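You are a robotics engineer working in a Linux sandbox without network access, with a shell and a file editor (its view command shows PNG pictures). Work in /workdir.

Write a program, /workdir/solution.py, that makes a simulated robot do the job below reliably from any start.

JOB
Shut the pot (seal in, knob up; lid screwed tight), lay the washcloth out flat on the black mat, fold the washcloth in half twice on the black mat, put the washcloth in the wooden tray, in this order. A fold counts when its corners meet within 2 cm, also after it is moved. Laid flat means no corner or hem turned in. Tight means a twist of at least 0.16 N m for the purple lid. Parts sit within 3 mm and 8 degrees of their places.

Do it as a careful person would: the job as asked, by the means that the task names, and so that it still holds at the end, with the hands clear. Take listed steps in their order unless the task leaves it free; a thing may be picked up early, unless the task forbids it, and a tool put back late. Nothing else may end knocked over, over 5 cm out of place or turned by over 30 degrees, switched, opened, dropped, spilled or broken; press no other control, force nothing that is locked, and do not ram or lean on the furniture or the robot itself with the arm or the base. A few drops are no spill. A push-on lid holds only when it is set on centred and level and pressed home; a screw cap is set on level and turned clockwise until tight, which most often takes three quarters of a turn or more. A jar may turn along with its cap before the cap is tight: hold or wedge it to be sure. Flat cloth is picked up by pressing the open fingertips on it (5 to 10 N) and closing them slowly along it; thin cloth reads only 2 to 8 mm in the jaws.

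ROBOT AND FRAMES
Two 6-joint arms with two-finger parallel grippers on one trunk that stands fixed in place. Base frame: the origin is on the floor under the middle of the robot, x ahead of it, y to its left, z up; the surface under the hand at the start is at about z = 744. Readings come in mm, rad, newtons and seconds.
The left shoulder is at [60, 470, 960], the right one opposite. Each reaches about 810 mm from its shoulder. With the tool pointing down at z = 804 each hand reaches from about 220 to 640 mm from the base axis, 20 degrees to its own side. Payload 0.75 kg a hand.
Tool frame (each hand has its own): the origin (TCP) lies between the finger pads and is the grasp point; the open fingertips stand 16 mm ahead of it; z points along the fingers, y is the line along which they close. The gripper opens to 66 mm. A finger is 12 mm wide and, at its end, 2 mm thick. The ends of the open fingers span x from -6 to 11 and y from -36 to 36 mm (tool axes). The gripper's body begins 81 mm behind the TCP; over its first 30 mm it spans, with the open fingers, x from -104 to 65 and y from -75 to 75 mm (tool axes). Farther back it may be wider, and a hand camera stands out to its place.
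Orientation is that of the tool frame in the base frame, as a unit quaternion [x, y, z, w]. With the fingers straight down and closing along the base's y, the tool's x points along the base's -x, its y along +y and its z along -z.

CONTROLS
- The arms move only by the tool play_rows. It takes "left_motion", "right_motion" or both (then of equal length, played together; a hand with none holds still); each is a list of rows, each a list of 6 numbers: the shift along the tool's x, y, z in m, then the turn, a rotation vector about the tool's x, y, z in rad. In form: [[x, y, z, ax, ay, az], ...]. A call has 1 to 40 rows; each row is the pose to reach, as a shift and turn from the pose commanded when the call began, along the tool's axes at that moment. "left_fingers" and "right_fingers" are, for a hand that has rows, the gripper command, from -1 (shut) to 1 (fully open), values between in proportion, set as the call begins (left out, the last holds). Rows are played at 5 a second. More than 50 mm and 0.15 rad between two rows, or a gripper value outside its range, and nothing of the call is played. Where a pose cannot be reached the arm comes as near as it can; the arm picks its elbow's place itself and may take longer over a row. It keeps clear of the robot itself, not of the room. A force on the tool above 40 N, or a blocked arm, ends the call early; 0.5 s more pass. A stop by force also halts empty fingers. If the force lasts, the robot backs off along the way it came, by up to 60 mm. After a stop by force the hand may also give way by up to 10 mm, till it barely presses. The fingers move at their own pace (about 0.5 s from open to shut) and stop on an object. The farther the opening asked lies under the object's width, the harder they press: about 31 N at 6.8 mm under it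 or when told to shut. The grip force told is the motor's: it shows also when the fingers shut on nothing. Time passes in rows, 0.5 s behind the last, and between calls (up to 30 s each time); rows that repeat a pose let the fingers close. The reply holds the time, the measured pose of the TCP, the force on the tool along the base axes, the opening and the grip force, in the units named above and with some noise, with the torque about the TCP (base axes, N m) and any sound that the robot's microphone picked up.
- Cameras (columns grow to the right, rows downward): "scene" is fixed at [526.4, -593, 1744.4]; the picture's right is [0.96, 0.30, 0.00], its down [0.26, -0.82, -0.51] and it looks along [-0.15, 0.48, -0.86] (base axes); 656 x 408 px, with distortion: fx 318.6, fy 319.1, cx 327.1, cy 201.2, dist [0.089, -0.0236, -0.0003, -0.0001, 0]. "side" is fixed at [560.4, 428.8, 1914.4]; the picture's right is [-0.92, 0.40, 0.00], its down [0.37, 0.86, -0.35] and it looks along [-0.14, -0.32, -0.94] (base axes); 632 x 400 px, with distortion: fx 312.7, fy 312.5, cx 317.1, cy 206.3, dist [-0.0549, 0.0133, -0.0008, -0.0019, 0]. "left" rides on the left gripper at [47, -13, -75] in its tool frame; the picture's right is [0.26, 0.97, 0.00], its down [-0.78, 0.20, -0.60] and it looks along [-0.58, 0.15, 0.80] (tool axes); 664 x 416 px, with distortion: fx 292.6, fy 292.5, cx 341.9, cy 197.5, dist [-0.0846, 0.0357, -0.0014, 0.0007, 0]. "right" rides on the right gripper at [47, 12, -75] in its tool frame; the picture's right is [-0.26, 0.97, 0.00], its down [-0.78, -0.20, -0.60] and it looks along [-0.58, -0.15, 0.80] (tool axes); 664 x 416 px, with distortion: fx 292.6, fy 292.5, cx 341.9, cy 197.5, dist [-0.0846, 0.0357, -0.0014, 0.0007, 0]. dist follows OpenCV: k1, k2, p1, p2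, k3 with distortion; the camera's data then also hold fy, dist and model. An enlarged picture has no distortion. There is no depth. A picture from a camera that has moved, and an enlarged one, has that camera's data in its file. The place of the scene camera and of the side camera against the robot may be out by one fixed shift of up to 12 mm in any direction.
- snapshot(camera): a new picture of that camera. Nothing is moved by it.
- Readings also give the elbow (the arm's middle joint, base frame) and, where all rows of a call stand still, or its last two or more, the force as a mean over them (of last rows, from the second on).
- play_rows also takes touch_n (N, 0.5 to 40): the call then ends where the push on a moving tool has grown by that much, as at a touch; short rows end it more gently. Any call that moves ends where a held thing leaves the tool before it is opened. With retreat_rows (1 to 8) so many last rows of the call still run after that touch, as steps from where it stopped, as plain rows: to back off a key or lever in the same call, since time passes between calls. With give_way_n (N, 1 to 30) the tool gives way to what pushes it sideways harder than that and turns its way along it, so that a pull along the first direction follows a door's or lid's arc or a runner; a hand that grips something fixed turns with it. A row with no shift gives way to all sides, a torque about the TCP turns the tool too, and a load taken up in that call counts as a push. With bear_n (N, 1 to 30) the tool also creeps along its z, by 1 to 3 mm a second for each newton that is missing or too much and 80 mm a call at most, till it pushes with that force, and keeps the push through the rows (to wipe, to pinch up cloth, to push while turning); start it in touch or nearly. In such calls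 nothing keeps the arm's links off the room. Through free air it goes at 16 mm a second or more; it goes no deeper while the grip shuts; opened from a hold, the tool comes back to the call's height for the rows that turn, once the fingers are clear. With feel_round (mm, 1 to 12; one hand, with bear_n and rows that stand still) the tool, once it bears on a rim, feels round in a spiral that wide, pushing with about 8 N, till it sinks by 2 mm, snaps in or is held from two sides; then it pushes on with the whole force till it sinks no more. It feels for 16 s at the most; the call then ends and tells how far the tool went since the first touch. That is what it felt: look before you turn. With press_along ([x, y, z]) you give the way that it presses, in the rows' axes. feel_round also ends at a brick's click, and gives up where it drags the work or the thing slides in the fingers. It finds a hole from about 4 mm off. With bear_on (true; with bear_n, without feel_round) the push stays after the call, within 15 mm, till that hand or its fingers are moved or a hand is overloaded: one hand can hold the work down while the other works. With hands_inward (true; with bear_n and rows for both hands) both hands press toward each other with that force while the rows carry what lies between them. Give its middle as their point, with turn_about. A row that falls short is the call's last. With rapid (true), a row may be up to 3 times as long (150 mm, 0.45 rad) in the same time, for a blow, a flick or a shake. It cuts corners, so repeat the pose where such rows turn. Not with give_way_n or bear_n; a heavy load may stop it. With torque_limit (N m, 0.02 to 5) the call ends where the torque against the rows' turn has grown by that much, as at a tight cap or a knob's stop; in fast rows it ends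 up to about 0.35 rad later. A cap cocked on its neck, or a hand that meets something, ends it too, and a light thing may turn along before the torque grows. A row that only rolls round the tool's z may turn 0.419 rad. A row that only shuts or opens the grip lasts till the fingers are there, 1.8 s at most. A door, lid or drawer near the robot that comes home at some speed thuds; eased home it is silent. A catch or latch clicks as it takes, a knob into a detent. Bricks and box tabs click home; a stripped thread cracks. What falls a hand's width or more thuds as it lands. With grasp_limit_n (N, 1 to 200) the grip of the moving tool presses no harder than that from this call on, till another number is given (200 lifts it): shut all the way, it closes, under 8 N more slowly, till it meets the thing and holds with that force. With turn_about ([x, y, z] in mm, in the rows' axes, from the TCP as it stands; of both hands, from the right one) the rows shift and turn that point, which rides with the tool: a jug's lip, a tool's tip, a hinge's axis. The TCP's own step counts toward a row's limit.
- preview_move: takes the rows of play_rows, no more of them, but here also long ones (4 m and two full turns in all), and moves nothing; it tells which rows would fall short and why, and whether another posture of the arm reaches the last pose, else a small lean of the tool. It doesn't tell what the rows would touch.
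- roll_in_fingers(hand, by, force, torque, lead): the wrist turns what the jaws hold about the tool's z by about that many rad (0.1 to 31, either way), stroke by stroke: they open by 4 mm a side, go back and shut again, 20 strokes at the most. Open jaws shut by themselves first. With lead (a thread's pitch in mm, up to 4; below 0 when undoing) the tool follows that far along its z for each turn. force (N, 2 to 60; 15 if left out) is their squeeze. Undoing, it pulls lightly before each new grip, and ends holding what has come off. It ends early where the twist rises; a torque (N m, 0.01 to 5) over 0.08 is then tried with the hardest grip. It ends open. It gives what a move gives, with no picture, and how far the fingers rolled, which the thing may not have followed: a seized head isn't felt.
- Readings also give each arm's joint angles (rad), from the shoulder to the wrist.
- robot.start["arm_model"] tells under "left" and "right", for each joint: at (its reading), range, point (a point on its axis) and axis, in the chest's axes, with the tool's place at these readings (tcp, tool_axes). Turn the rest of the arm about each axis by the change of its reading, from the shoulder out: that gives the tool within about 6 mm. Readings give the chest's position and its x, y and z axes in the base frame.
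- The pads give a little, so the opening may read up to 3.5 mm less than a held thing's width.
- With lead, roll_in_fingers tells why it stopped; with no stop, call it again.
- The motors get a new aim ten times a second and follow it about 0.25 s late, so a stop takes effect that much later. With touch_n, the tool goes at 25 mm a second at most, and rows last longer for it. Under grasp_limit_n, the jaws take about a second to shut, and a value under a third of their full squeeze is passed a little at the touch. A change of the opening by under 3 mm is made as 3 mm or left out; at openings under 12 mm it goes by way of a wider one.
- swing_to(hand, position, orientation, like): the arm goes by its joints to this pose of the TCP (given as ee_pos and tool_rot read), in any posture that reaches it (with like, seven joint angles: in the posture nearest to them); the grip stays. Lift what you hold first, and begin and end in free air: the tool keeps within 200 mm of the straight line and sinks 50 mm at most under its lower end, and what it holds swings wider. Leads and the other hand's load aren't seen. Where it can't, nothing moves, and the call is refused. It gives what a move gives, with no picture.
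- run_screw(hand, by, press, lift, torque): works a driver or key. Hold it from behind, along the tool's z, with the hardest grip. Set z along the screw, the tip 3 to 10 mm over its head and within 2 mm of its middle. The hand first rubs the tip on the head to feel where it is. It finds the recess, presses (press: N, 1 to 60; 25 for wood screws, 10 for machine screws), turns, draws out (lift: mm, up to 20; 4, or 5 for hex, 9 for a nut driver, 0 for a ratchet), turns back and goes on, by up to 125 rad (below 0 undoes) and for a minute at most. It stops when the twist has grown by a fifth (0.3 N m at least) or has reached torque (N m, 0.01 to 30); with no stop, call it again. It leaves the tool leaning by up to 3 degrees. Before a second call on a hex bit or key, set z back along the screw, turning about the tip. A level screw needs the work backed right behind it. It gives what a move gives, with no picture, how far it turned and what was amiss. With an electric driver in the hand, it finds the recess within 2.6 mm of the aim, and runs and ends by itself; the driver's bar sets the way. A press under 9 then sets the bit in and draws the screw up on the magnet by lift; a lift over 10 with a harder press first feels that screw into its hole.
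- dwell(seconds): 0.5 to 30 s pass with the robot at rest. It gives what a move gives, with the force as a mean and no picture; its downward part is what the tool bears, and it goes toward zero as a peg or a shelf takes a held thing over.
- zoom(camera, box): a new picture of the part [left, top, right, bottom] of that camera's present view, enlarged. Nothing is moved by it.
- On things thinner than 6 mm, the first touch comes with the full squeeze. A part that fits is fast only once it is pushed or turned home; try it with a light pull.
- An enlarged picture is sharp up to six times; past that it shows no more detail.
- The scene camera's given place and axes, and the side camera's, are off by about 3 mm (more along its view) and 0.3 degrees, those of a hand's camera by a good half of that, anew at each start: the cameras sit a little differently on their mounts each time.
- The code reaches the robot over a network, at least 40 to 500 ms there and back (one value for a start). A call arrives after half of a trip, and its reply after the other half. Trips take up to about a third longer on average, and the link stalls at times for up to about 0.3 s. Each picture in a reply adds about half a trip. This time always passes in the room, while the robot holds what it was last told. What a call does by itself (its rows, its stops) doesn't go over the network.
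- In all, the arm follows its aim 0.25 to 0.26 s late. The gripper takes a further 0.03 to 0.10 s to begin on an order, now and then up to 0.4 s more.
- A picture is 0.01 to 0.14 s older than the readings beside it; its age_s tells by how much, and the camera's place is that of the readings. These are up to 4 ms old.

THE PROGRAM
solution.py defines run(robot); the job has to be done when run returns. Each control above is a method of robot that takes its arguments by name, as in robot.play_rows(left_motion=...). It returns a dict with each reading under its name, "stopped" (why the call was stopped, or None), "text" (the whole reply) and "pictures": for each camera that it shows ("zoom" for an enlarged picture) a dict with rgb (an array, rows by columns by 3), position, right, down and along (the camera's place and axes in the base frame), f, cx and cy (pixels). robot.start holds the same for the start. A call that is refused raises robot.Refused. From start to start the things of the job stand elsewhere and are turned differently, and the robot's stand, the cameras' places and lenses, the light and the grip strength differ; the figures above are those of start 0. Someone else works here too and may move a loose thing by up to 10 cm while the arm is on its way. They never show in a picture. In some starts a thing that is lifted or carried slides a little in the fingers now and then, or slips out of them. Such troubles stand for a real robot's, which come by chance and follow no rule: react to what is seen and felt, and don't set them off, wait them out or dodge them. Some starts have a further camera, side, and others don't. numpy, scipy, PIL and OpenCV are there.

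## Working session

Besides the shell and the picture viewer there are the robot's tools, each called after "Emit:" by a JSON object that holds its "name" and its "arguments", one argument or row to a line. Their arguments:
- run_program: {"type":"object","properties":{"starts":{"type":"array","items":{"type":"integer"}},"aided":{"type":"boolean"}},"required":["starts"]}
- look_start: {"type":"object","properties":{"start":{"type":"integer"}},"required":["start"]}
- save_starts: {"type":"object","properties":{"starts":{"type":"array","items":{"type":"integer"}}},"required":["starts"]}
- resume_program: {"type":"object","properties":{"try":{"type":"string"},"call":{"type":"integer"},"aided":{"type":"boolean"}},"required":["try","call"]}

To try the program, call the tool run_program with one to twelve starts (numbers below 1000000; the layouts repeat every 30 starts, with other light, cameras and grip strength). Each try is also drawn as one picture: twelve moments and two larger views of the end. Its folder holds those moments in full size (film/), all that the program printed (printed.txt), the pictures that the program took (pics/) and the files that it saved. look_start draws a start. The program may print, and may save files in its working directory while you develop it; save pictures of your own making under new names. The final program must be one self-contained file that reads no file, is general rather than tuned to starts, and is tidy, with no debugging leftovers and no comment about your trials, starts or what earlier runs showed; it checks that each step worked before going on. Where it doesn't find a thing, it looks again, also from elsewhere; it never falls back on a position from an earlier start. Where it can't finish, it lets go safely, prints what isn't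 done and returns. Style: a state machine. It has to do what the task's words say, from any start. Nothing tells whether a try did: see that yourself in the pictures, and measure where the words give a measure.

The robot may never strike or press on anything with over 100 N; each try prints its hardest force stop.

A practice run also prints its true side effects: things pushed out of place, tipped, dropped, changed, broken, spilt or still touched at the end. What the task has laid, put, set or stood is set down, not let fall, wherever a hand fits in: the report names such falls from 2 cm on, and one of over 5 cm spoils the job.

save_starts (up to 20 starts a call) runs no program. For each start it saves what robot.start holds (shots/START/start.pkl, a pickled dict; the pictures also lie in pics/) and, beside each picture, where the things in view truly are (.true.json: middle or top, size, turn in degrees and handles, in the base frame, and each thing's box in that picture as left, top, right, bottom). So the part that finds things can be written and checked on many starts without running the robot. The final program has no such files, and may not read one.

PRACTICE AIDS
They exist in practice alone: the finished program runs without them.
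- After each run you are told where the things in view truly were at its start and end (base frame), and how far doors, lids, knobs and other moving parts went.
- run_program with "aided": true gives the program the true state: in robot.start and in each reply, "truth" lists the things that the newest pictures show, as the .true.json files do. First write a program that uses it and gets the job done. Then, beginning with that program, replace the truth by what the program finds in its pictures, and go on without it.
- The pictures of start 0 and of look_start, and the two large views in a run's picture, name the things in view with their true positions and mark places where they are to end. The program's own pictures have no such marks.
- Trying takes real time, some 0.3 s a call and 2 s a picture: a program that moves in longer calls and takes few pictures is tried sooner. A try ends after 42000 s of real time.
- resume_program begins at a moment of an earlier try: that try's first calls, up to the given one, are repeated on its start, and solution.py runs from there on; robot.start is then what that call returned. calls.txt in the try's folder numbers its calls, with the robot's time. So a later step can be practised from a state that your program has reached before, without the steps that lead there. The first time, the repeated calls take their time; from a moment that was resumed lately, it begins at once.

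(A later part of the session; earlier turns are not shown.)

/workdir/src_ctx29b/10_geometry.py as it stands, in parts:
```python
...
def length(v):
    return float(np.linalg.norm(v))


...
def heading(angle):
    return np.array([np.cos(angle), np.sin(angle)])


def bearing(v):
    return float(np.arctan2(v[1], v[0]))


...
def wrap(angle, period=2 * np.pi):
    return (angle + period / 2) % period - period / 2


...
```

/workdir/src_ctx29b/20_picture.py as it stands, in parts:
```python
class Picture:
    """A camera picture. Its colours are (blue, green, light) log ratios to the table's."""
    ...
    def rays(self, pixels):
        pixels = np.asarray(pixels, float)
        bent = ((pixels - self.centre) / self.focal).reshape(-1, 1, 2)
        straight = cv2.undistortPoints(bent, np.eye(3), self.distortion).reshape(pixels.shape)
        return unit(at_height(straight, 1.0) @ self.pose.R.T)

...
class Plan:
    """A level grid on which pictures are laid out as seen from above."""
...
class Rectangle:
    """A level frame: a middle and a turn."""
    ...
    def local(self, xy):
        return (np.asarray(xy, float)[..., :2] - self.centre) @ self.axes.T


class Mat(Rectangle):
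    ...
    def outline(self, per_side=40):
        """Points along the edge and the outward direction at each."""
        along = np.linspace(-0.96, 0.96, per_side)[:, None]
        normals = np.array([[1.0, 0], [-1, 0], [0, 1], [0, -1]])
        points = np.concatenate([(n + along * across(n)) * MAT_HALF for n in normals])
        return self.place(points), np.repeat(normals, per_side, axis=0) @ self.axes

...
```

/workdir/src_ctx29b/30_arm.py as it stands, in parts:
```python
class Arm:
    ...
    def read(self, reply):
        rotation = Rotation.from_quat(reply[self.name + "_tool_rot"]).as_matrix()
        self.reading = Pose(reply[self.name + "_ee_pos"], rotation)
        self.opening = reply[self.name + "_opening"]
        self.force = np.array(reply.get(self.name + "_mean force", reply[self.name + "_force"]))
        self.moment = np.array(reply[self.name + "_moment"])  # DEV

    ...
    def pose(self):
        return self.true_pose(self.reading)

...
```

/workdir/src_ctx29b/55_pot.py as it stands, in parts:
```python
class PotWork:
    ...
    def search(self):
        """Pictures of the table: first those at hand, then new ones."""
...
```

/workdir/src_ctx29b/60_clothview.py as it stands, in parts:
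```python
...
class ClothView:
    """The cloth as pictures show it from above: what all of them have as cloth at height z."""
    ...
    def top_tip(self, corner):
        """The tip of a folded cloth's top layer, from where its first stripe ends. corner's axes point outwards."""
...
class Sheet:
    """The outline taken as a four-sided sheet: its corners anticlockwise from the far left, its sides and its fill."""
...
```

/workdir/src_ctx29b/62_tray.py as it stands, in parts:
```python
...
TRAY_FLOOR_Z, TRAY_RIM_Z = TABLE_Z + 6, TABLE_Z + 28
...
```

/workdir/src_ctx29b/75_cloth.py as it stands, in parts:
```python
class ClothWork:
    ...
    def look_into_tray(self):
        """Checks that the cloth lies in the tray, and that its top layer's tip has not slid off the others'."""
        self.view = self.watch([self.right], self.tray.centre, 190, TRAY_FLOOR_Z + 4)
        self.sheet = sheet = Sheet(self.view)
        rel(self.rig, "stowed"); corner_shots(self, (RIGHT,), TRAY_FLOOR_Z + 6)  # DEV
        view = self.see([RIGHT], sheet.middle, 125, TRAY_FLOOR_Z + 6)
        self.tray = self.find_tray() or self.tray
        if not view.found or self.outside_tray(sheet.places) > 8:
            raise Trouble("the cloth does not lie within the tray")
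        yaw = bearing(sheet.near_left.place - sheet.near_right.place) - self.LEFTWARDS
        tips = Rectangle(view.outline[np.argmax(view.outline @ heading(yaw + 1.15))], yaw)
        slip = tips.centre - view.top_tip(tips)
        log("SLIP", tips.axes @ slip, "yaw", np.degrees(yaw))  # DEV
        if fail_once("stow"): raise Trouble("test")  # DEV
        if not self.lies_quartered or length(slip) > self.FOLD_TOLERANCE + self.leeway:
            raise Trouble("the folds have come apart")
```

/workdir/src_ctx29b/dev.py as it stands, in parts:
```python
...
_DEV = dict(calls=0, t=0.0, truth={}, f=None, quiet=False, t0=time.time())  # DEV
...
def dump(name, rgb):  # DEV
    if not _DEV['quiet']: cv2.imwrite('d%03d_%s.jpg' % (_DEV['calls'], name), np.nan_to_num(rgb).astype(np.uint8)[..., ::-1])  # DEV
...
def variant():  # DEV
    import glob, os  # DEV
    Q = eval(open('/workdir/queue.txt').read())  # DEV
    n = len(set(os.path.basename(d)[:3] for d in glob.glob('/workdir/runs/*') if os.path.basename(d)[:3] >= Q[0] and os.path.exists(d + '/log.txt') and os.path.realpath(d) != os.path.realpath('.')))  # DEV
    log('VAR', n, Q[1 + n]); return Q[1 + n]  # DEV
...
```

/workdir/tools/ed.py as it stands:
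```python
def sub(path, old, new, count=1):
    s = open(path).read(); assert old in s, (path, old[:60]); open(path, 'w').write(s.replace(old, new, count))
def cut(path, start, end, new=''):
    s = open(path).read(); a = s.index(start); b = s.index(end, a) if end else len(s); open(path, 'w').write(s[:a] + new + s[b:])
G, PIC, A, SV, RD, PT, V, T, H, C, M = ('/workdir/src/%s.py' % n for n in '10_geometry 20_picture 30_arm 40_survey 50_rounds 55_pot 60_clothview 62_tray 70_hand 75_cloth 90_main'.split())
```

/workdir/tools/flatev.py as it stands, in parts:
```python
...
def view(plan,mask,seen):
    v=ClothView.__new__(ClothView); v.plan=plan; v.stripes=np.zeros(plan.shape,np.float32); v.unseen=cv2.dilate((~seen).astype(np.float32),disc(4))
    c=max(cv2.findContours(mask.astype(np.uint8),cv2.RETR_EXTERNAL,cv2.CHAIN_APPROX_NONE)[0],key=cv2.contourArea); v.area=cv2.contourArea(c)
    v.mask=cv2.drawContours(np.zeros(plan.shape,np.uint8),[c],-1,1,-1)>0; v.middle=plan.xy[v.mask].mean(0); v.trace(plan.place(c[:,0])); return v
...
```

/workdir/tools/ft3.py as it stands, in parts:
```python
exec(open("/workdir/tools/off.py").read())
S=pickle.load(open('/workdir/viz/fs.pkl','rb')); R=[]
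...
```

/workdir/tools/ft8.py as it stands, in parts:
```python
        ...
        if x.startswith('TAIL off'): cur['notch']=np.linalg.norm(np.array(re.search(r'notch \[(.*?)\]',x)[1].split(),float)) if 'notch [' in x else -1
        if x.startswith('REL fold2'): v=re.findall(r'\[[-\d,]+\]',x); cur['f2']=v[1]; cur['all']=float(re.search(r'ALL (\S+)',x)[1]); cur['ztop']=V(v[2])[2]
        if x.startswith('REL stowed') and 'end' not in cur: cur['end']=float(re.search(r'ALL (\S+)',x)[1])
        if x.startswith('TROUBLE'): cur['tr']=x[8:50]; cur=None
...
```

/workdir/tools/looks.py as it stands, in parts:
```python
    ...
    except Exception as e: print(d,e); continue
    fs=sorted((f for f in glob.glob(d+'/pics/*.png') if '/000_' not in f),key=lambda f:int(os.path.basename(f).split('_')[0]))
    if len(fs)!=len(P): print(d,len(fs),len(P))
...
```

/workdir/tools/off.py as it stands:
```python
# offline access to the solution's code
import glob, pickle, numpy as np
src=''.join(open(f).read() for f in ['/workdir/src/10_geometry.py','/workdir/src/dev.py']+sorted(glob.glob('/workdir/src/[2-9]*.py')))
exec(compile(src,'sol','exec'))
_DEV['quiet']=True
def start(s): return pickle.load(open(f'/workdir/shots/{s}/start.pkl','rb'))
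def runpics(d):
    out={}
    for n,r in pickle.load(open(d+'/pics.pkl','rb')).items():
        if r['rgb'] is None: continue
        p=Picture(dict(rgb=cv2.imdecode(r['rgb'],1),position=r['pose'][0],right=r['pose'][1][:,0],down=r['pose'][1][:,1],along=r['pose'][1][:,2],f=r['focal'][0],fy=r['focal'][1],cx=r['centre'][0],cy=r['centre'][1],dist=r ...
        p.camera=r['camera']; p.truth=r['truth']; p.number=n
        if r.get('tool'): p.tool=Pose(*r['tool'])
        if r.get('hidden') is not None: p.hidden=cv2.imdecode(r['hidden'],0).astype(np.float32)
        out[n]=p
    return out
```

```bash
cd /workdir && cat > tools/fin.py <<'E'
exec(open('/workdir/tools/off.py').read())
import os,json,re,sys
log=lambda *a:None
_DEV['nodump']=True
np.set_printoptions(precision=0,suppress=True)
F=lambda v:','.join('%3.0f'%x for x in v)
def spread(c): return np.linalg.norm(c[:,None]-c,axis=2).max()
def load(p,tc=None):
    j=json.load(open(p[:-4]+'.json')); j['rgb']=cv2.imread(p)[...,::-1].copy(); return Picture(j,tc)
known={1003:25.6,1013:27,1022:22,1023:30,1017:20.2}
out={}
for d in sorted(sum((glob.glob('runs/%d_*'%r) for r in (220,221,222,223,224,243,246,252,258)),[])):
    fs=sorted(glob.glob(d+'/pics/*.png'),key=lambda p:int(os.path.basename(p).split('_')[0]))
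    if 'Done.' not in open(d+'/printed.txt').read(): continue
    s=int(d.split('start')[1]); truth=known.get(s,0); txt=''
    if os.path.exists(d+'/log.txt'):
        L=[l for l in open(d+'/log.txt') if 'REL stowed' in l]
        if L: truth=float(re.search(r'ALL (\S+)',L[-1])[1]); txt=L[-1].split('TR-BR')[1].split('ALL')[0]
    z=[f for f in fs if 'zoom' in f][-1]; r=[f for f in fs if f.endswith('right.png')][-1]
    p=load(z,load(r).table_colour)
    ray=p.rays((p.size/2)[None])[0]; c=(p.pose.p+ray*(TRAY_FLOOR_Z-p.pose.p[2])/ray[2])[:2]
    out[d[5:].replace('start','')]=(p.rgb,json.load(open(z[:-4]+'.json')),p.table_colour,c,truth,txt)
pickle.dump(out,open('/tmp/fin.pkl','wb')); print(len(out))
E
python3 tools/fin.py
cat > tools/fin2.py <<'E'
exec(open('/workdir/tools/fin.py').read().split('known=')[0])
D=pickle.load(open('/tmp/fin.pkl','rb')); ims=[]
for k,(rgb,j,tc,c,truth,txt) in sorted(D.items(),key=lambda kv:-kv[1][4]):
    p=Picture(dict(j,rgb=rgb),tc); view=ClothView(Plan(c,135,1.0),[p],TRAY_FLOOR_Z+6)
    if not view.found: print(k,'none'); continue
    sheet=Sheet(view); sc=148/np.mean(sheet.sides[1:3])
    yaw=bearing(sheet.near_left.place-sheet.near_right.place)-np.pi/2
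    corner=Rectangle(view.outline[np.argmax(view.outline@heading(yaw+1.15))],yaw)
    top=view.top_tip(corner); slip=-corner.local(top)
    near=view.outline[np.linalg.norm(view.outline-sheet.far_left.place,axis=1)<36]
    tips=[near[np.argmax(near@heading(yaw+s))] for s in (0.35,np.pi/2-0.35)]
    far=wrap(bearing(sheet.far_left.place-sheet.far_right.place)-yaw-np.pi/2); left=wrap(bearing(sheet.far_left.place-sheet.near_left.place)-yaw)
    print(k.ljust(9),'ALL %2.0f'%truth,'slip',F(slip),'=%2.0f'%length(slip),'far tip',F(corner.axes@(tips[0]-top)),'| tips %2.0f'%spread(np.array(tips+[top])),'sides',F(sheet.sides-148),'gaps',F(sheet.gaps),'far %3.0f left %3.0f'%(np.degrees(far),np.degrees(left)),txt)
E
python3 tools/fin2.py
```

```text
82
243_231   ALL 34 slip   9,  3 = 9 far tip  11,  1 | tips 11 sides   6,  2,  8,  6 gaps   4,  2,  1,  3 far   0 left  -1  [-22,-16,-3] BL [571,-315,30] TL-BL [0,11,-12] BL-BR [-11,3,22] 
224_159   ALL 32 slip   7,  6 = 9 far tip   9,  5 | tips 10 sides   0, -0, -6, 15 gaps   5,  9,  2,  3 far  -2 left   0  [-24,20,5] BL [521,-238,7] TL-BL [-1,8,-3] BL-BR [-8,14,2] 
258_1023  ALL 30 slip -12,  4 =12 far tip   3, -9 | tips 27 sides   2, -3, -3, -1 gaps  12,  0,  5,  0 far  -2 left  -0 
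258_1013  ALL 27 slip   3,  1 = 3 far tip   9, -4 | tips 10 sides   8, -5,  5,  3 gaps   5, 10,  5,  3 far  -1 left  -1 
243_232   ALL 26 slip   8, -1 = 8 far tip  10, -5 | tips 11 sides   1, -5,  2,  1 gaps   5,  2,  1,  3 far   0 left   0  [-2,6,1] BL [565,-325,26] TL-BL [9,5,-20] BL-BR [-11,6,23] 
252_1003  ALL 26 slip  -3, -3 = 4 far tip  -1, -6 | tips  6 sides   6, -5,  4, -2 gaps   5,  4,  4,  1 far  -1 left   1 
243_226   ALL 22 slip  -5,  8 = 9 far tip   2, -6 | tips 16 sides  -1,  2,  0,  3 gaps   7,  5,  5,  1 far   0 left   2  [-15,14,2] BL [544,-335,8] TL-BL [15,12,-2] BL-BR [-22,-1,4] 
258_1022  ALL 22 slip   1, -2 = 2 far tip   9,-19 | tips 21 sides   6, -4,  4,  2 gaps   9,  2,  2,  3 far  -1 left   3 
224_162   ALL 21 slip  -2,  8 = 8 far tip  -0,  5 | tips  8 sides   0, -0,  2,  4 gaps   5,  4,  5,  2 far   1 left   2  [-18,9,5] BL [583,-308,9] TL-BL [-1,2,-3] BL-BR [-6,6,6] 
224_156   ALL 21 slip  -7,  8 =11 far tip  -6,  6 | tips 11 sides  -2,  2,  7,  6 gaps   6,  4,  3,  2 far   3 left   1  [-15,14,2] BL [528,-327,8] TL-BL [-3,-2,-1] BL-BR [-9,14,5] 
220_128   ALL 20 slip   0, -2 = 2 far tip   3, -6 | tips  7 sides   2,  0,  5,  1 gaps   1,  1,  3,  2 far   1 left   0  [-2,10,3] BL [503,-301,19] TL-BL [0,1,-11] BL-BR [-4,13,15] 
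258_1017  ALL 20 slip  -5, -1 = 5 far tip   2,-11 | tips 12 sides  -2, -4, 10,  8 gaps   7,  1,  6,  5 far   5 left   5 
224_157   ALL 20 slip  -0, -2 = 2 far tip   2, -5 | tips  5 sides   3,  1,  8,  7 gaps   3,  2,  3,  5 far   2 left   1  [-3,3,1] BL [557,-309,22] TL-BL [1,3,-18] BL-BR [-6,3,19] 
246_234   ALL 20 slip  -3, -1 = 3 far tip  -1, -4 | tips  4 sides   0, -5, -1,  3 gaps   5,  2,  2,  3 far  -0 left   2  [-5,7,1] BL [514,-227,14] TL-BL [7,3,-9] BL-BR [-12,11,11] 
246_244   ALL 19 slip  12, -3 =12 far tip  14, -6 | tips 16 sides   5, -3,  2,  1 gaps   5,  1,  1,  1 far  -1 left  -0  [-5,5,5] BL [524,-320,17] TL-BL [1,1,-11] BL-BR [-12,6,14] 
221_141   ALL 19 slip  -5,  8 = 9 far tip  -4,  7 | tips  9 sides   5,  0,  4,  4 gaps   5,  1,  3,  1 far  -1 left   0  [0,5,2] BL [585,-308,16] TL-BL [-2,0,-13] BL-BR [-9,11,13] 
246_235   ALL 19 slip   4, -1 = 4 far tip  11,-15 | tips 18 sides   1, -3,  2, -0 gaps   6,  2,  2,  2 far   0 left   1  [0,1,4] BL [561,-316,16] TL-BL [4,2,-12] BL-BR [-10,10,13] 
222_147   ALL 19 slip  -7, -1 = 7 far tip  -5, -4 | tips  7 sides   2, -2,  4,  7 gaps   4,  2,  2,  6 far   1 left  -2  [-1,18,0] BL [628,-310,6] TL-BL [0,2,-2] BL-BR [1,17,3] 
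221_142   ALL 19 slip  10, -1 =10 far tip  13, -4 | tips 13 sides   5, -1,  7,  2 gaps   3,  2,  3,  5 far   1 left  -1  [0,8,1] BL [582,-332,11] TL-BL [-5,3,-6] BL-BR [-5,13,8] 
221_151   ALL 19 slip  -0,  8 = 8 far tip  -0,  8 | tips  9 sides  -2, -1,  8,  5 gaps   3,  1,  4,  3 far   4 left   3  [-11,7,8] BL [598,-332,15] TL-BL [2,0,-1] BL-BR [-12,8,12] 
220_120   ALL 18 slip   4,  9 = 9 far tip   5,  7 | tips  9 sides  -0, -4, -3, -6 gaps   1,  9,  2,  3 far  -1 left  -3  [-8,9,4] BL [512,-297,16] TL-BL [4,-5,-13] BL-BR [4,7,11] 
221_152   ALL 18 slip  -0, 10 =10 far tip   1,  8 | tips 10 sides  -0,  2, -0,  3 gaps   2,  1,  4,  3 far  -0 left   1  [-2,9,-1] BL [530,-255,12] TL-BL [0,-1,-8] BL-BR [-4,17,6] 
221_143   ALL 18 slip  -4,  1 = 4 far tip  -2, -2 | tips  4 sides  -1, -5, -2,  2 gaps   3,  1,  2,  4 far  -0 left   2  [12,8,5] BL [488,-254,19] TL-BL [-3,4,-7] BL-BR [9,12,10] 
243_233   ALL 18 slip   5,  0 = 5 far tip   9, -4 | tips 10 sides  -1, -3,  4,  2 gaps   5,  2,  4,  3 far   2 left   2  [-12,13,3] BL [480,-230,8] TL-BL [-1,5,-2] BL-BR [-1,5,5] 
221_140   ALL 17 slip  -2, -2 = 3 far tip  -1, -3 | tips  3 sides   7,  0, -2,  4 gaps   3,  8,  4,  2 far  -3 left  -2  [1,13,0] BL [493,-283,10] TL-BL [-3,1,-6] BL-BR [9,13,7] 
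220_133   ALL 17 slip  -8, -1 = 8 far tip  -5, -3 | tips  8 sides  -4, -5, -2,  2 gaps   4,  0,  2,  4 far   1 left  -1  [-2,16,0] BL [506,-289,6] TL-BL [-1,1,-2] BL-BR [-1,16,3] 
243_228   ALL 16 slip   8, -4 = 9 far tip  10, -6 | tips 12 sides   9, -4,  5, -1 gaps   3, 11,  3,  2 far  -1 left  -3  [-3,2,1] BL [484,-251,15] TL-BL [-1,2,-12] BL-BR [9,3,12] 
243_224   ALL 16 slip  -3,  1 = 3 far tip  -2, -1 | tips  3 sides  10, -1, 10,  9 gaps   5,  7,  6,  4 far  -0 left   2  [-2,7,1] BL [476,-266,7] TL-BL [0,5,-2] BL-BR [-1,11,4] 
246_237   ALL 16 slip  -7,  9 =11 far tip  -4,  6 | tips 11 sides   5, -2,  8,  7 gaps   8,  1,  2,  3 far   1 left   1  [-6,10,0] BL [622,-285,11] TL-BL [-2,1,-5] BL-BR [-9,10,8] 
220_137   ALL 16 slip   5,  1 = 5 far tip   8, -2 | tips  8 sides   2, -1,  2,  3 gaps   2,  5,  1,  2 far  -0 left  -0  [-7,14,0] BL [544,-315,11] TL-BL [0,-1,-6] BL-BR [-1,11,8] 
243_229   ALL 15 slip  -5, -1 = 5 far tip  -4, -2 | tips  5 sides  -1, -6,  1, -1 gaps   4,  0,  1,  4 far   1 left   0  [-4,3,2] BL [484,-316,12] TL-BL [0,0,-6] BL-BR [-6,11,9] 
220_125   ALL 15 slip  -3,  8 = 9 far tip  -2,  6 | tips 10 sides   7,  0,  8, -1 gaps   3, 10,  5,  4 far   1 left  -2  [-9,11,2] BL [699,-287,9] TL-BL [-1,-1,-4] BL-BR [4,5,6] 
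220_132   ALL 15 slip  -2, -4 = 4 far tip  -1, -6 | tips  6 sides   5,  2,  6,  3 gaps   3,  6,  6,  1 far   0 left   1  [-10,11,0] BL [602,-306,9] TL-BL [0,-1,-3] BL-BR [-3,10,5] 
246_240   ALL 14 slip  -6,  2 = 6 far tip   1, -4 | tips 10 sides  -5, -7, -3,  3 gaps   5,  1,  3,  4 far   1 left   3  [-3,6,4] BL [501,-283,13] TL-BL [-3,5,-5] BL-BR [-1,8,10] 
224_163   ALL 14 slip  -5, -4 = 6 far tip  -1, -8 | tips  8 sides   0, -2,  0, -2 gaps   4,  2,  5,  3 far   0 left  -1  [0,9,2] BL [525,-293,9] TL-BL [0,1,-3] BL-BR [1,13,6] 
246_245   ALL 14 slip   5, -0 = 5 far tip   7, -3 | tips  8 sides   2, -8,  3, -2 gaps   4,  1,  1,  4 far   0 left  -0  [1,2,2] BL [679,-269,9] TL-BL [0,2,-1] BL-BR [-2,11,6] 
224_154   ALL 14 slip  -5, -0 = 5 far tip   2,-14 | tips 15 sides  -1, -0,  4,  2 gaps   6,  1,  3,  1 far   2 left   2  [-4,5,1] BL [559,-333,8] TL-BL [1,-1,-3] BL-BR [-7,11,5] 
221_148   ALL 14 slip  -2,  7 = 7 far tip  -1,  5 | tips  7 sides  -5, -5, -4, -5 gaps   1,  6,  2,  0 far   0 left  -2  [-2,9,2] BL [543,-264,14] TL-BL [3,-1,-8] BL-BR [-1,8,11] 
221_146   ALL 13 slip  -1, -2 = 2 far tip   1, -3 | tips  3 sides  12,  2,  6,  5 gaps   2,  8,  5,  4 far  -2 left  -2  [0,3,5] BL [603,-337,13] TL-BL [-2,0,-4] BL-BR [6,6,10] 
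221_147   ALL 13 slip  -6,  0 = 6 far tip  -4, -3 | tips  6 sides   8, -3,  3,  2 gaps   4,  8,  1,  2 far  -2 left  -4  [-5,11,4] BL [635,-315,8] TL-BL [1,3,-2] BL-BR [2,6,5] 
224_153   ALL 13 slip  -8,  0 = 8 far tip  -6, -3 | tips 10 sides   3, -3, -9, -3 gaps   3, 10,  0,  1 far  -5 left  -8  [-7,7,1] BL [575,-308,7] TL-BL [-2,0,-1] BL-BR [5,4,4] 
224_155   ALL 13 slip   7, -2 = 7 far tip   8, -4 | tips  9 sides   8, -2,  2, -1 gaps   4,  8,  4,  3 far  -2 left  -3  [-4,12,1] BL [690,-280,6] TL-BL [-2,0,-3] BL-BR [6,8,3] 
246_236   ALL 12 slip  -3, -0 = 3 far tip   1, -4 | tips  6 sides   3, -2,  9,  8 gaps   4,  1,  3,  5 far   2 left   3  [-6,8,1] BL [582,-335,12] TL-BL [-1,4,-2] BL-BR [-4,7,5] 
220_123   ALL 12 slip  -8, -1 = 8 far tip  -6, -3 | tips  8 sides  -2, -6, -1, -2 gaps   2,  6,  2,  4 far   0 left  -3  [-7,10,1] BL [561,-308,10] TL-BL [2,-2,-6] BL-BR [-1,7,7] 
246_238   ALL 12 slip  -6, -1 = 6 far tip  -3, -3 | tips  6 sides  -2, -6, -4, -4 gaps   2,  5,  1,  1 far  -1 left  -3  [-6,8,2] BL [538,-241,12] TL-BL [-3,1,-6] BL-BR [-2,8,9] 
221_144   ALL 12 slip  -2, -3 = 4 far tip   1, -6 | tips  6 sides   7, -0,  3,  1 gaps   2,  9,  4,  3 far  -2 left  -2  [-4,9,2] BL [553,-232,12] TL-BL [0,-1,-4] BL-BR [5,5,9] 
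224_160   ALL 12 slip  -6,  3 = 6 far tip  -5,  1 | tips  6 sides   1,  0, -2,  3 gaps   3,  3,  2,  4 far  -1 left  -2  [-2,4,1] BL [626,-335,8] TL-BL [1,-2,-2] BL-BR [-1,11,5] 
223_148   ALL 12 slip -16, -0 =16 far tip  -2,-14 | tips 19 sides   1, -3,  2, -7 gaps   9,  6,  3,  5 far   1 left  -3  [-8,8,2] BL [547,-277,5] TL-BL [1,-2,0] BL-BR [0,2,2] 
220_126   ALL 12 slip  -7,  1 = 7 far tip  -2, -3 | tips  7 sides  12,  4,  3,  0 gaps   2,  9,  1,  2 far  -3 left  -8  [-4,1,2] BL [513,-332,12] TL-BL [-1,3,-4] BL-BR [3,8,8] 
221_149   ALL 12 slip  -1, -3 = 3 far tip  -0, -5 | tips  5 sides   2,  2, -5, -1 gaps   2,  7,  4,  1 far  -3 left  -2  [-4,9,3] BL [515,-305,11] TL-BL [-2,-1,-4] BL-BR [3,8,8] 
246_243   ALL 12 slip  -7,  1 = 7 far tip  -3, -5 | tips  8 sides   3, -7,  1,  4 gaps   5,  5,  5,  4 far  -1 left  -1  [-5,8,3] BL [578,-303,9] TL-BL [-2,6,-2] BL-BR [3,5,6] 
224_158   ALL 11 slip   6, -1 = 6 far tip  10, -5 | tips 11 sides   4, -2,  4,  0 gaps   5,  2,  2,  3 far   0 left  -1  [-3,4,1] BL [507,-308,6] TL-BL [-1,-2,-1] BL-BR [0,11,3] 
243_227   ALL 11 slip  -3,  0 = 3 far tip  -2, -2 | tips  3 sides  -2, -3,  1,  4 gaps   2,  1,  2,  2 far   1 left   2  [-1,2,6] BL [507,-292,11] TL-BL [-1,4,-1] BL-BR [-3,4,8] 
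243_225   ALL 11 slip   0,  8 = 8 far tip   2,  7 | tips  9 sides   5, -3, -4,  3 gaps   2,  8,  0,  4 far  -4 left  -4  [-3,1,5] BL [577,-248,13] TL-BL [0,2,-2] BL-BR [5,1,10] 
221_145   ALL 11 slip  -3,  6 = 7 far tip  -1,  5 | tips  8 sides   5, -4,  8,  4 gaps   3,  8,  4,  5 far   1 left  -1  [-6,6,3] BL [563,-310,12] TL-BL [0,1,-6] BL-BR [2,6,9] 
220_124   ALL 11 slip   8, -1 = 8 far tip  10, -4 | tips 11 sides   1, -1,  7, -2 gaps   3,  1,  3,  5 far   2 left   0  [-3,3,1] BL [548,-329,9] TL-BL [-1,1,-6] BL-BR [-4,8,6] 
220_135   ALL 11 slip  -1,  9 = 9 far tip   1,  6 | tips  9 sides   4, -1, -0,  2 gaps   3,  5,  4,  3 far  -1 left  -1  [1,4,1] BL [579,-261,11] TL-BL [0,2,-6] BL-BR [4,6,8] 
243_230   ALL 11 slip  -5, -1 = 5 far tip  -4, -2 | tips  5 sides   1, -4,  0, -1 gaps   3,  4,  2,  4 far  -0 left  -1  [-3,3,1] BL [480,-264,7] TL-BL [-2,-1,-2] BL-BR [-1,10,4] 
224_164   ALL 10 slip  -1,  2 = 2 far tip   7, -9 | tips 13 sides  14,  2,  3,  5 gaps   7,  6,  3,  4 far  -4 left  -1  [-4,7,1] BL [487,-292,4] TL-BL [-2,3,-1] BL-BR [5,7,1] 
220_129   ALL 10 slip  -5,  0 = 5 far tip  -2, -3 | tips  5 sides   6, -2, -1,  1 gaps   2,  5,  2,  1 far  -2 left  -2  [-1,9,3] BL [551,-241,8] TL-BL [1,1,-1] BL-BR [2,7,5] 
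246_239   ALL 10 slip  -1, -5 = 5 far tip   1, -8 | tips  8 sides   4, -2, -4, -1 gaps   3,  9,  3,  3 far  -3 left  -3  [-3,4,0] BL [513,-284,8] TL-BL [-2,-1,-3] BL-BR [5,5,5] 
220_134   ALL  9 slip   9,  1 = 9 far tip  11,  0 | tips 11 sides   9,  2,  6,  7 gaps   3,  4,  3,  4 far  -1 left   1  [1,6,2] BL [482,-283,9] TL-BL [-2,1,-3] BL-BR [1,7,6] 
246_241   ALL  8 slip  -4, -2 = 4 far tip  -1, -4 | tips  6 sides   4,  1,  2,  1 gaps   3,  6,  1,  2 far  -1 left  -3  [-2,2,2] BL [597,-314,8] TL-BL [-1,1,-1] BL-BR [-3,5,4] 
243_223   ALL  6 slip  -6,  9 =11 far tip  -3,  5 | tips 11 sides   5, -4,  1,  1 gaps   5,  6,  3,  4 far  -1 left  -3  [0,3,1] BL [520,-274,8] TL-BL [-1,3,-2] BL-BR [4,1,5] 
252_1000  ALL  0 slip  -4, -1 = 4 far tip   3,-12 | tips 16 sides  -2, -3, -2,  1 gaps   7,  2,  1,  2 far   0 left   2 
252_1002  ALL  0 slip   7,  3 = 8 far tip  11, -2 | tips 11 sides   7, -3,  8,  5 gaps   4,  5,  3,  5 far   0 left   1 
252_1004  ALL  0 slip  -1,  1 = 1 far tip   1, -0 | tips  2 sides   5, -1,  3,  4 gaps   1,  1,  1,  3 far  -1 left   2 
252_1005  ALL  0 slip  -5, 14 =15 far tip  -1,  9 | tips 15 sides   2, -5, -0,  5 gaps   5,  2,  3,  3 far  -1 left   2 
252_1006  ALL  0 slip  -5, 15 =16 far tip   0,  8 | tips 16 sides   0, -2,  2, 10 gaps   5,  1,  3,  6 far   1 left   4 
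252_1007  ALL  0 slip -10,  1 =10 far tip  -2,-10 | tips 14 sides   5, -3,  3,  4 gaps   9,  2,  2,  1 far  -1 left   1 
252_1008  ALL  0 slip  -3, -2 = 4 far tip   0, -4 | tips  6 sides  -2, -6,  5,  3 gaps   3,  1,  4,  3 far   2 left   2 
252_1009  ALL  0 slip  -6,  0 = 6 far tip  -4, -3 | tips  6 sides  -3, -5, -3, -1 gaps   4,  1,  2,  1 far  -0 left   1 
252_1010  ALL  0 slip  -2,  2 = 3 far tip   1, -3 | tips  6 sides   2, -7,  1,  4 gaps   3,  5,  5,  3 far  -1 left   1 
252_1011  ALL  0 slip  -5,  6 = 8 far tip   0, -4 | tips 12 sides  10, -6,  6, 11 gaps   6,  1,  4,  4 far  -2 left   0 
258_1012  ALL  0 slip   4,  4 = 6 far tip   5,  2 | tips  6 sides   3, -7,  9,  2 gaps   4,  5,  4,  5 far   2 left   1 
258_1014  ALL  0 slip  -6, 14 =15 far tip  -0,  6 | tips 15 sides   7, -7,  1,  7 gaps   6,  4,  4,  2 far  -2 left   1 
258_1015  ALL  0 slip   8,  4 = 9 far tip  10,  3 | tips 10 sides   0, -3, -2,  5 gaps   6,  3,  2,  4 far  -1 left  -0 
258_1016  ALL  0 slip  -5,  1 = 5 far tip   1, -7 | tips 10 sides   2, -3,  5, 10 gaps   5,  1,  2,  2 far   1 left   3 
258_1018  ALL  0 slip -11,  0 =11 far tip  -9, -3 | tips 11 sides  -8, -8, -0, -3 gaps   4,  1,  2,  3 far   3 left   0 
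258_1019  ALL  0 slip  -2, -3 = 4 far tip   1, -6 | tips  6 sides  -1, -5, -5,  1 gaps   3,  2,  4,  1 far  -2 left   1 
258_1020  ALL  0 slip   0, -3 = 3 far tip   1, -4 | tips  6 sides  -2, -6, -4,  2 gaps   4,  3,  4,  3 far  -1 left   2 
258_1021  ALL  0 slip   3,  0 = 3 far tip   8, -4 | tips  8 sides   0,  0, 10,  6 gaps   6,  4,  5,  3 far   4 left   2 
```

```bash
cd /workdir && cp -r src src_ctx30a && PYTHONPATH=tools python3 - <<'E'
from ed import *
sub(C,'''        """Checks that the cloth lies in the tray, and that its top layer's tip has not slid off the others'."""''','''        """Checks that the cloth lies in the tray, and that those of its four tips which show still meet."""''')
sub(C,'''        tips = Rectangle(view.outline[np.argmax(view.outline @ heading(yaw + 1.15))], yaw)
        slip = tips.centre - view.top_tip(tips)
        log("SLIP", tips.axes @ slip, "yaw", np.degrees(yaw))  # DEV
''','''        tips = [view.outline[np.argmax(view.outline @ heading(yaw + slant))] for slant in (0.35, 1.15)]
        tips.append(view.top_tip(Rectangle(tips[1], yaw)))
        apart = max(length(tip - other) for tip in tips for other in tips)
        log("SLIP", apart, "yaw", np.degrees(yaw))  # DEV
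''')
sub(C,"or length(slip) > self.FOLD_TOLERANCE + self.leeway:","or apart > self.FOLD_TOLERANCE + self.leeway:")
E
cat > tools/fin3.py <<'E'
exec(open('/workdir/tools/fin.py').read().split('known=')[0])
D=pickle.load(open('/tmp/fin.pkl','rb')); R=[]
for k,(rgb,j,tc,c,truth,txt) in D.items():
    p=Picture(dict(j,rgb=rgb),tc); view=ClothView(Plan(c,135,1.0),[p],TRAY_FLOOR_Z+6)
    sheet=Sheet(view); yaw=bearing(sheet.near_left.place-sheet.near_right.place)-np.pi/2
    r=[]
    for lim,sl in ((999,(0.35,1.15)),(36,(0.35,1.22)),(36,(0.35,1.15)),(999,(0.42,1.15)),(999,(0.35,1.22))):
        near=view.outline[np.linalg.norm(view.outline-sheet.far_left.place,axis=1)<lim]
        tips=[near[np.argmax(near@heading(yaw+s))] for s in sl]; tips.append(view.top_tip(Rectangle(tips[1],yaw)))
        r.append(spread(np.array(tips)))
    R.append((max(r),k,truth,r))
for m,k,t,r in sorted(R,reverse=True)[:18]: print(k,t,np.round(r,1).tolist())
E
python3 tools/fin3.py; grep -n -v play_rows runs/258_start1013/calls.txt | sed -n 1,60p; ls runs/258_start1013/film
```

```text
258_1023 30 [19.6, 27.1, 19.6, 19.6, 27.1]
258_1022 22 [21.4, 21.4, 21.4, 5.9, 21.4]
223_148 12.0 [19.2, 19.2, 19.2, 16.0, 19.2]
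246_235 19.2 [18.4, 18.4, 18.4, 7.9, 18.4]
252_1000 0 [13.2, 16.5, 13.2, 4.1, 16.5]
252_1006 0 [15.8, 15.8, 15.8, 15.8, 15.8]
243_226 22.4 [15.6, 15.6, 15.6, 15.5, 15.6]
246_244 19.4 [15.6, 15.6, 15.6, 14.2, 15.6]
224_154 14.0 [15.3, 15.3, 15.3, 5.0, 15.3]
258_1014 0 [15.2, 15.2, 15.2, 15.2, 15.2]
252_1005 0 [14.9, 14.9, 14.9, 14.9, 14.9]
252_1007 0 [13.5, 13.5, 13.5, 13.5, 13.5]
224_164 10.4 [13.5, 13.5, 13.5, 7.8, 13.5]
221_142 19.0 [13.2, 13.2, 13.2, 13.2, 13.2]
243_228 16.3 [12.1, 12.1, 12.1, 10.5, 12.1]
252_1002 0 [11.0, 11.9, 11.0, 11.0, 11.9]
258_1017 20.2 [11.7, 11.7, 11.7, 11.7, 11.7]
252_1011 0 [11.6, 11.6, 11.6, 7.8, 11.6]
2:2 2.9 s snapshot
3:3 3.0 s snapshot
5:5 5.1 s snapshot
6:6 5.2 s snapshot
8:8 7.8 s snapshot
9:9 7.9 s snapshot
11:11 11.0 s snapshot
12:12 11.1 s snapshot
14:14 14.2 s snapshot
15:15 14.4 s snapshot
17:17 16.7 s snapshot
18:18 16.8 s snapshot
20:20 20.6 s snapshot
22:22 22.4 s snapshot
24:24 25.9 s zoom
26:26 29.3 s zoom
31:31 36.6 s zoom
32:32 36.8 s zoom
44:44 51.9 s zoom
62:62 73.7 s zoom
64:64 76.8 s zoom
69:69 84.6 s zoom
70:70 84.8 s zoom
84:84 105.0 s zoom
86:86 108.3 s zoom
88:88 111.3 s snapshot
90:90 113.3 s snapshot
92:92 116.3 s snapshot
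94:94 120.0 s snapshot
96:96 122.8 s snapshot
98:98 125.1 s snapshot
100:100 128.5 s snapshot
102:102 131.6 s snapshot
104:104 135.3 s snapshot
109:109 143.7 s zoom
111:111 148.3 s snapshot
113:113 150.9 s snapshot
115:115 154.7 s snapshot
117:117 159.0 s snapshot
119:119 162.5 s snapshot
121:121 165.6 s snapshot
123:123 169.5 s snapshot
125:125 173.4 s snapshot
127:127 177.7 s snapshot
129:129 192.1 s zoom
134:134 202.5 s zoom
136:136 205.2 s zoom
151:151 239.1 s zoom
164:164 265.0 s zoom
166:166 267.5 s snapshot
168:168 270.0 s zoom
169:169 270.2 s zoom
172:172 275.5 s zoom
179:179 296.7 s snapshot
187:187 314.8 s snapshot
189:189 318.2 s zoom
190:190 318.4 s zoom
191:191 318.6 s zoom
194:194 325.4 s zoom
201:201 352.6 s snapshot
00_0s.png
01_31s.png
02_55s.png
03_91s.png
04_120s.png
05_178s.png
06_230s.png
07_315s.png
08_390s.png
09_550s.png
10_618s.png
11_637s.png
```

```bash
cd /workdir && grep -n "def set_lid_on" -A75 src/55_pot.py | grep -v "# DEV"; grep -n "def find_pot" -A40 src/55_pot.py | grep -v "# DEV"; grep -n "def put_back" -A25 src/55_pot.py | grep -v "# DEV"
```

```text
203:    def set_lid_on(self):
204-        level = self.bring(LID, self.pick(LID, 6.0, self.LID_WIDTH))
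205-        seat = level.shifted(-self.LID_DEPTH * UP)
206-        self.rig.press(self.arm, seat, 10)
208-        if not -3.0 < self.arm.pose.p[2] - seat.p[2] < 1.5:
209-            raise Trouble("the lid does not sit level on the neck")
210-        self.let_go()
211-
212-    def free_rolls(self, tip):
213-        """The longest run of angles from the arm's own heading, clockwise, at which the hand has room."""
214-        runs = [[]]
215-        for change in np.arange(2.4, -2.41, -0.12):
216-            if self.arm.reaches(Pose.with_tip(tip, tool_axes(self.arm.azimuth(tip) + change))):
217-                runs[-1].append(change)
218-            else:
219-                runs.append([])
220-        if max(map(len, runs)) < 5:
221-            raise Trouble("there is no room to turn the lid")
222-        return max(runs, key=len)
223-
224-    def turn_lid(self):
225-        """One clockwise stroke with the spread fingertips on the lid, pressing so that the pot stays.
226-
227-        Returns how far it turned and whether the lid came tight."""
228-        arm, rig = self.arm, self.rig
229-        top = self.pot + CAPPED_POT.height * UP
230-        rolls = self.free_rolls(top)
231-        touch = Pose.with_tip(top, tool_axes(arm.azimuth(top) + rolls[0]))
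232-        above = touch.shifted(25 * UP)
233-        rig.move({arm: [halfway(arm, arm.pose, above), above]}, openings={arm: self.SPREAD})
234-        rig.settle(arm, touch.shifted(6 * UP), 1.5, speed=50)
235-        if rig.press(arm, touch, self.HARD_PRESS):
236-            raise Trouble("the fingertips did not come to bear on the lid")
237-        pushed, first = arm.aim, arm.roll(arm.pose)
238-        path = [Pose(pushed.p - self.THREAD_PITCH * angle / (2 * np.pi) * UP, pushed.R @ turn(angle * UP))
239-                for angle in rolls[0] - np.array(rolls[1:])]
241-        stopped = rig.play({arm: path}, touching=True, torque_limit=self.TIGHT)
242-        turned = first - arm.roll(arm.pose)
244-        self.pot = at_height(arm.pose.tip, TABLE_Z)
245-        self.let_go(self.SPREAD)
246-        return turned, "torque" in (stopped or "")
247-
248-
190:    def find_pot(self, part):
191-        """Brings the hand over the pot; first shifts it from the table's edge and from whatever leaves no room."""
192-        self.pot = self.hover(part, self.pot)
193-        nearest = [max(self.mat.centre[0] - self.NEAREST, self.arm.shoulder[0] + self.arm.TRUNK_ROOM + 30), -np.inf]
194-        shift = at_height(np.clip(self.pot[:2], nearest, self.arm.walls - self.ROOM_TO_TURN) - self.pot[:2], 0.0)
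195-        if length(shift) > 12:
196-            self.grasp(self.pot, self.arm.pose.R, part.height + 8, 28.0, self.LID_WIDTH - 1)
197-            start = self.arm.pose
198-            self.rig.move({self.arm: [start.shifted(4 * UP), start.shifted(shift + 4 * UP), start.shifted(shift)]},
199-                          speed=50, rest=2)
200-            self.let_go()
201-            self.pot = self.hover(part, self.pot + shift)
202-
203-    def set_lid_on(self):
204-        level = self.bring(LID, self.pick(LID, 6.0, self.LID_WIDTH))
205-        seat = level.shifted(-self.LID_DEPTH * UP)
206-        self.rig.press(self.arm, seat, 10)
208-        if not -3.0 < self.arm.pose.p[2] - seat.p[2] < 1.5:
209-            raise Trouble("the lid does not sit level on the neck")
210-        self.let_go()
211-
212-    def free_rolls(self, tip):
213-        """The longest run of angles from the arm's own heading, clockwise, at which the hand has room."""
214-        runs = [[]]
215-        for change in np.arange(2.4, -2.41, -0.12):
216-            if self.arm.reaches(Pose.with_tip(tip, tool_axes(self.arm.azimuth(tip) + change))):
217-                runs[-1].append(change)
218-            else:
219-                runs.append([])
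220-        if max(map(len, runs)) < 5:
221-            raise Trouble("there is no room to turn the lid")
222-        return max(runs, key=len)
223-
224-    def turn_lid(self):
225-        """One clockwise stroke with the spread fingertips on the lid, pressing so that the pot stays.
226-
227-        Returns how far it turned and whether the lid came tight."""
228-        arm, rig = self.arm, self.rig
229-        top = self.pot + CAPPED_POT.height * UP
230-        rolls = self.free_rolls(top)
110:    def put_back(self):
111-        """Sets a part that is still in the fingers down where it was taken."""
112-        if self.taken_from is not None and self.arm.opening > 6:
113-            self.travel(self.taken_from.shifted(25 * UP))
114-            self.rig.move({self.arm: self.taken_from}, speed=30, rest=1, touching=True)
115-        self.let_go(min(FULL_OPENING, self.arm.opening + 12))
116-
117-    def bring(self, part, held):
118-        """Carries the held part to just over the pot; returns the pose in which its foot is level with the rim."""
119-        arm, rig = self.arm, self.rig
120-        start = arm.pose.R
121-        for change in sorted(np.arange(-2.4, 2.41, 0.1), key=abs):
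122-            axes = turn((arm.azimuth(self.pot) + change - bearing(-start[:, 0])) * UP) @ start
123-            over = Pose(self.pot + (POT.height + 22) * UP - axes @ held, axes)
124-            aside = over.shifted(-at_height(axes @ self.ASIDE, 0.0))
125-            if arm.reaches(over.shifted(-40 * UP)) and arm.reaches(aside):
126-                break
127-        else:
128-            raise Trouble("the pot is out of reach")
129-        if self.travel(aside):
130-            raise Trouble(f"the {part.name} did not get to the pot")
131-        foot = self.measure(part, arm.pose.p + arm.pose.R @ held, reach=6.0, rise=6.0, held=True)
132-        if foot is None:
133-            raise Trouble(f"the {part.name} does not sit in the fingers")
135-        held = arm.pose.R.T @ (foot - arm.pose.p)
```

```bash
cd /workdir && PYTHONPATH=tools python3 - <<'E'
from ed import *
sub(C,"for slant in (0.35, 1.15)]","for slant in (0.35, np.pi / 2 - 0.35)]")
E
./build && python3 tools/lint.py; sed -n 60,135p runs/258_start1013/calls.txt | tr '\n' ';'; echo; python3 - <<'E'
import cv2,glob,numpy as np,os
fs=sorted(glob.glob('runs/258_start1013/pics/*.png'),key=lambda p:int(os.path.basename(p).split('_')[0]))
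fs=[f for f in fs if 24<int(os.path.basename(f).split('_')[0])<175]
print([os.path.basename(f) for f in fs])
ims=[]
for p in fs[:36]:
    im=cv2.resize(cv2.imread(p),(320,200)); cv2.putText(im,os.path.basename(p),(4,16),0,0.5,(0,0,255),1); ims.append(im)
while len(ims)%6: ims.append(ims[0]*0)
cv2.imwrite('viz/e2.png',np.vstack([np.hstack(ims[i:i+6]) for i in range(0,len(ims),6)]))
E
sed -n 1,109p src/55_pot.py | grep -v "# DEV"; sed -n 135,150p src/55_pot.py| grep -v "# DEV"
```

```text
2351 solution.py
unused globals []
unused in Hand ['SCOOP_MARGIN']
attr never read: set()
default never overridden outline per_side
default never overridden shut rows
default never overridden __init__ draw
default never overridden __init__ press
default never overridden run state
undefined set() long []
60 71.9 s play_rows;61 73.7 s play_rows;62 73.7 s zoom;63 76.8 s play_rows;64 76.8 s zoom;65 78.6 s play_rows;66 80.2 s play_rows;67 81.5 s play_rows;68 84.5 s play_rows;69 84.6 s zoom;70 84.8 s zoom;71 87.1 s play_rows;72 88.3 s play_rows;73 89.5 s play_rows;74 90.6 s play_rows;75 92.0 s play_rows;76 93.2 s play_rows;77 94.4 s play_rows;78 97.5 s play_rows;79 98.6 s play_rows;80 100.0 s play_rows;81 101.0 s play_rows;82 102.3 s play_rows;83 104.9 s play_rows;84 105.0 s zoom;85 108.2 s play_rows;86 108.3 s zoom;87 111.2 s play_rows;88 111.3 s snapshot;89 113.2 s play_rows;90 113.3 s snapshot;91 116.3 s play_rows;92 116.3 s snapshot;93 119.9 s play_rows;94 120.0 s snapshot;95 122.7 s play_rows;96 122.8 s snapshot;97 125.1 s play_rows;98 125.1 s snapshot;99 128.2 s play_rows;100 128.5 s snapshot;101 131.6 s play_rows;102 131.6 s snapshot;103 135.2 s play_rows;104 135.3 s snapshot;105 137.5 s play_rows;106 138.5 s play_rows;107 139.9 s play_rows;108 143.6 s play_rows;109 143.7 s zoom;110 148.2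 s play_rows;111 148.3 s snapshot;112 150.9 s play_rows;113 150.9 s snapshot;114 154.5 s play_rows;115 154.7 s snapshot;116 159.0 s play_rows;117 159.0 s snapshot;118 162.4 s play_rows;119 162.5 s snapshot;120 165.5 s play_rows;121 165.6 s snapshot;122 169.4 s play_rows;123 169.5 s snapshot;124 173.3 s play_rows;125 173.4 s snapshot;126 177.7 s play_rows;127 177.7 s snapshot;128 192.1 s play_rows;129 192.1 s zoom;130 196.7 s play_rows;131 197.6 s play_rows;132 199.0 s play_rows;133 202.4 s play_rows;134 202.5 s zoom;135 205.1 s play_rows;
['025_left.png', '028_zoom.png', '030_zoom.png', '037_zoom.png', '038_zoom.png', '052_zoom.png', '074_zoom.png', '076_zoom.png', '083_zoom.png', '084_zoom.png', '101_zoom.png', '103_zoom.png', '106_left.png', '108_left.png', '110_left.png', '113_left.png', '115_left.png', '117_left.png', '120_left.png', '122_left.png', '125_left.png', '131_zoom.png', '133_left.png', '135_left.png', '138_left.png', '140_left.png', '142_left.png', '145_left.png', '147_left.png', '149_left.png', '152_left.png', '155_zoom.png', '161_zoom.png', '163_zoom.png']
class PotWork:
    """Finds, carries and fits the pot's parts with the left hand."""

    TRAVEL_Z = TABLE_Z + 105
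    # Where to look, from the mat's middle.
    SEARCH = ((-110, 330), (-200, 290), (-110, 520), (-110, 140), (90, 330), (90, 520), (90, 140),
              (-200, 420), (-110, -40))
    # From the TCP to where the camera sees the pot past a held part.
    ASIDE = np.array([28.0, 72.0, 0.0])
    KNOB_WIDTH, KNOB_HEIGHT, STRADDLE, RIM_WIDTH = 12.4, 12.0, 26.0, 44.0
    LID_WIDTH, LID_DEPTH, THREAD_PITCH = 55.0, 5.0, 4.0
    SPREAD, TIGHT, FIRM_PRESS, HARD_PRESS = 38.0, 0.2, 22.0, 32.5
    # The pot is to stand this far from the walls, and at most this much nearer to the robot than the mat's middle.
    ROOM_TO_TURN, NEAREST = 110.0, 205.0

    def __init__(self, rig, mat):
        self.rig, self.mat, self.arm = rig, mat, rig.left
        self.overviews = []
        self.pot = None
        self.taken_from = None

    def travel(self, pose, opening=None):
        """Up, across above everything on the table, and down to pose."""
        high = [end.shifted(max(0.0, self.TRAVEL_Z - end.tip[2]) * UP) for end in (self.arm.pose, pose)]
        return self.rig.move({self.arm: [high[0], halfway(self.arm, *high), high[1], pose]}, rest=2,
                             openings=None if opening is None else {self.arm: opening})

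    def search(self):
        """Pictures of the table: first those at hand, then new ones."""
        yield from self.overviews[::-1][:3]
        for place in self.SEARCH:
            self.rig.move({self.arm: [lifted(self.arm, 860), watch_pose(self.arm, self.mat.place(place), 400)]},
                          speed=200, rest=2, openings={self.arm: FULL_OPENING})
            self.overviews.append(self.rig.look(self.arm.name))
            yield self.overviews[-1]

    def sightings(self, part):
        """Places where the part seems to stand: first the clear ones, then the faint ones."""
        plan, tried = Plan(self.mat.place([30, 280]), [300, 380], 2), []
        for least in (0.45, 0.3, 0.2):
            for picture in self.search() if least == 0.45 else self.overviews[-len(self.SEARCH):]:
                foot = part.spot(picture, plan, least, tried)
                if foot is not None:
                    tried.append(foot)
                    yield foot, picture

    def grip_axes(self, part, foot, picture=None):
        """Axes that keep the hand clear of the walls, and the fingers of what the picture shows; None if none do."""
        around = np.array([[x, side * (part.radius + y), 0.0]
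                           for x in (-12, 0, 12) for y in range(6, 46, 4) for side in (-1, 1)])
        for tilt in (0.0, -0.15, -0.3, -0.45):
            choices = []
            for change in np.arange(-2.4, 2.41, 0.1):
                yaw, cost = self.arm.azimuth(foot) + change, 0.3 * abs(change)
                if picture is not None:
                    colour = picture.sample(picture.project(foot + around @ tool_axes(yaw).T)[None])
                    cost += 4 * (~(is_table(colour) | (colour[..., 2] < -0.3) & ~is_purple(colour))).mean()
                if self.arm.reaches(Pose.with_tip(foot, tool_axes(yaw, tilt))):
                    choices.append((cost, yaw))
            if choices:
                return tool_axes(min(choices)[1], tilt)
        return None

    def measure(self, part, foot, **options):
        self.close_up = self.rig.look_at(self.arm.name, part.box(foot, 14))
        return part.measure(self.close_up, foot, **options)

    def hover(self, part, known=None):
        """Brings the open hand over the part, trying a known place first; returns the part's exact place."""
        for foot, picture in chain([] if known is None else [(known, None)], self.sightings(part)):
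            above = foot + max(part.height + 30, POT.height + 10) * UP
            if length(self.arm.pose.tip - above) > 12 or self.arm.opening < FULL_OPENING - 5:
                axes = self.grip_axes(part, foot, picture)
                if axes is None:
                    continue
                self.travel(Pose.with_tip(above, axes), FULL_OPENING)
            foot = self.measure(part, at_height(foot, TABLE_Z), rise=2.0)
            if foot is not None:
                return foot
        raise Trouble(f"the {part.name} was not found within reach")

    def grasp(self, foot, axes, clear_height, grip_height, width):
        """Shuts the fingers on a round thing at grip_height over its foot; returns the foot in the tool frame."""
        arm, rig = self.arm, self.rig
        grip = Pose.with_tip(foot + grip_height * UP, axes)
        above = grip.shifted((clear_height - grip_height + 6) * UP)
        rig.move({arm: [halfway(arm, arm.pose, above.shifted(20 * UP)), above.shifted(20 * UP), above]},
                 speed=100, rest=2, openings={arm: width + 18})
        if rig.settle(arm, grip, 2.0, speed=50) or arm.pose.p[2] - grip.p[2] > 4:
            raise Trouble("the fingers came down on something")
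        rig.shut([arm])
        if abs(arm.opening + 1.5 - width) > 4:
            raise Trouble("the fingers did not close on the part")
        return arm.pose.R.T @ (foot - arm.pose.p)

    def pick(self, part, grip_height, width):
        held = self.grasp(self.hover(part), self.arm.pose.R, part.height, grip_height, width)
        self.taken_from = self.arm.pose
        return held

    def let_go(self, opening=FULL_OPENING):
        self.rig.ease([self.arm])
        self.rig.still([self.arm], 2, {self.arm: opening})
        self.rig.move({self.arm: self.arm.pose.shifted(42 * UP)}, speed=80, rest=1)
        self.taken_from = None

        held = arm.pose.R.T @ (foot - arm.pose.p)
        pot = self.measure(POT, self.pot)
        if pot is None:
            raise Trouble("the pot has moved")
        self.pot = pot
        level = Pose(pot + POT.height * UP - axes @ held, axes)
        rig.move({arm: [level.shifted(22 * UP), level.shifted(8 * UP)]}, speed=80, rest=2)
        if rig.settle(arm, level.shifted(3 * UP), speed=40):
            raise Trouble(f"the {part.name} did not get to the pot")
        return level

    def find_open_pot(self):
        """Looks into the pot; True if the seal is not in it."""
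        self.find_pot(POT)
        return POT.coloured(self.close_up, self.pot, is_butter) > POT.coloured(self.close_up, self.pot, is_white)
```

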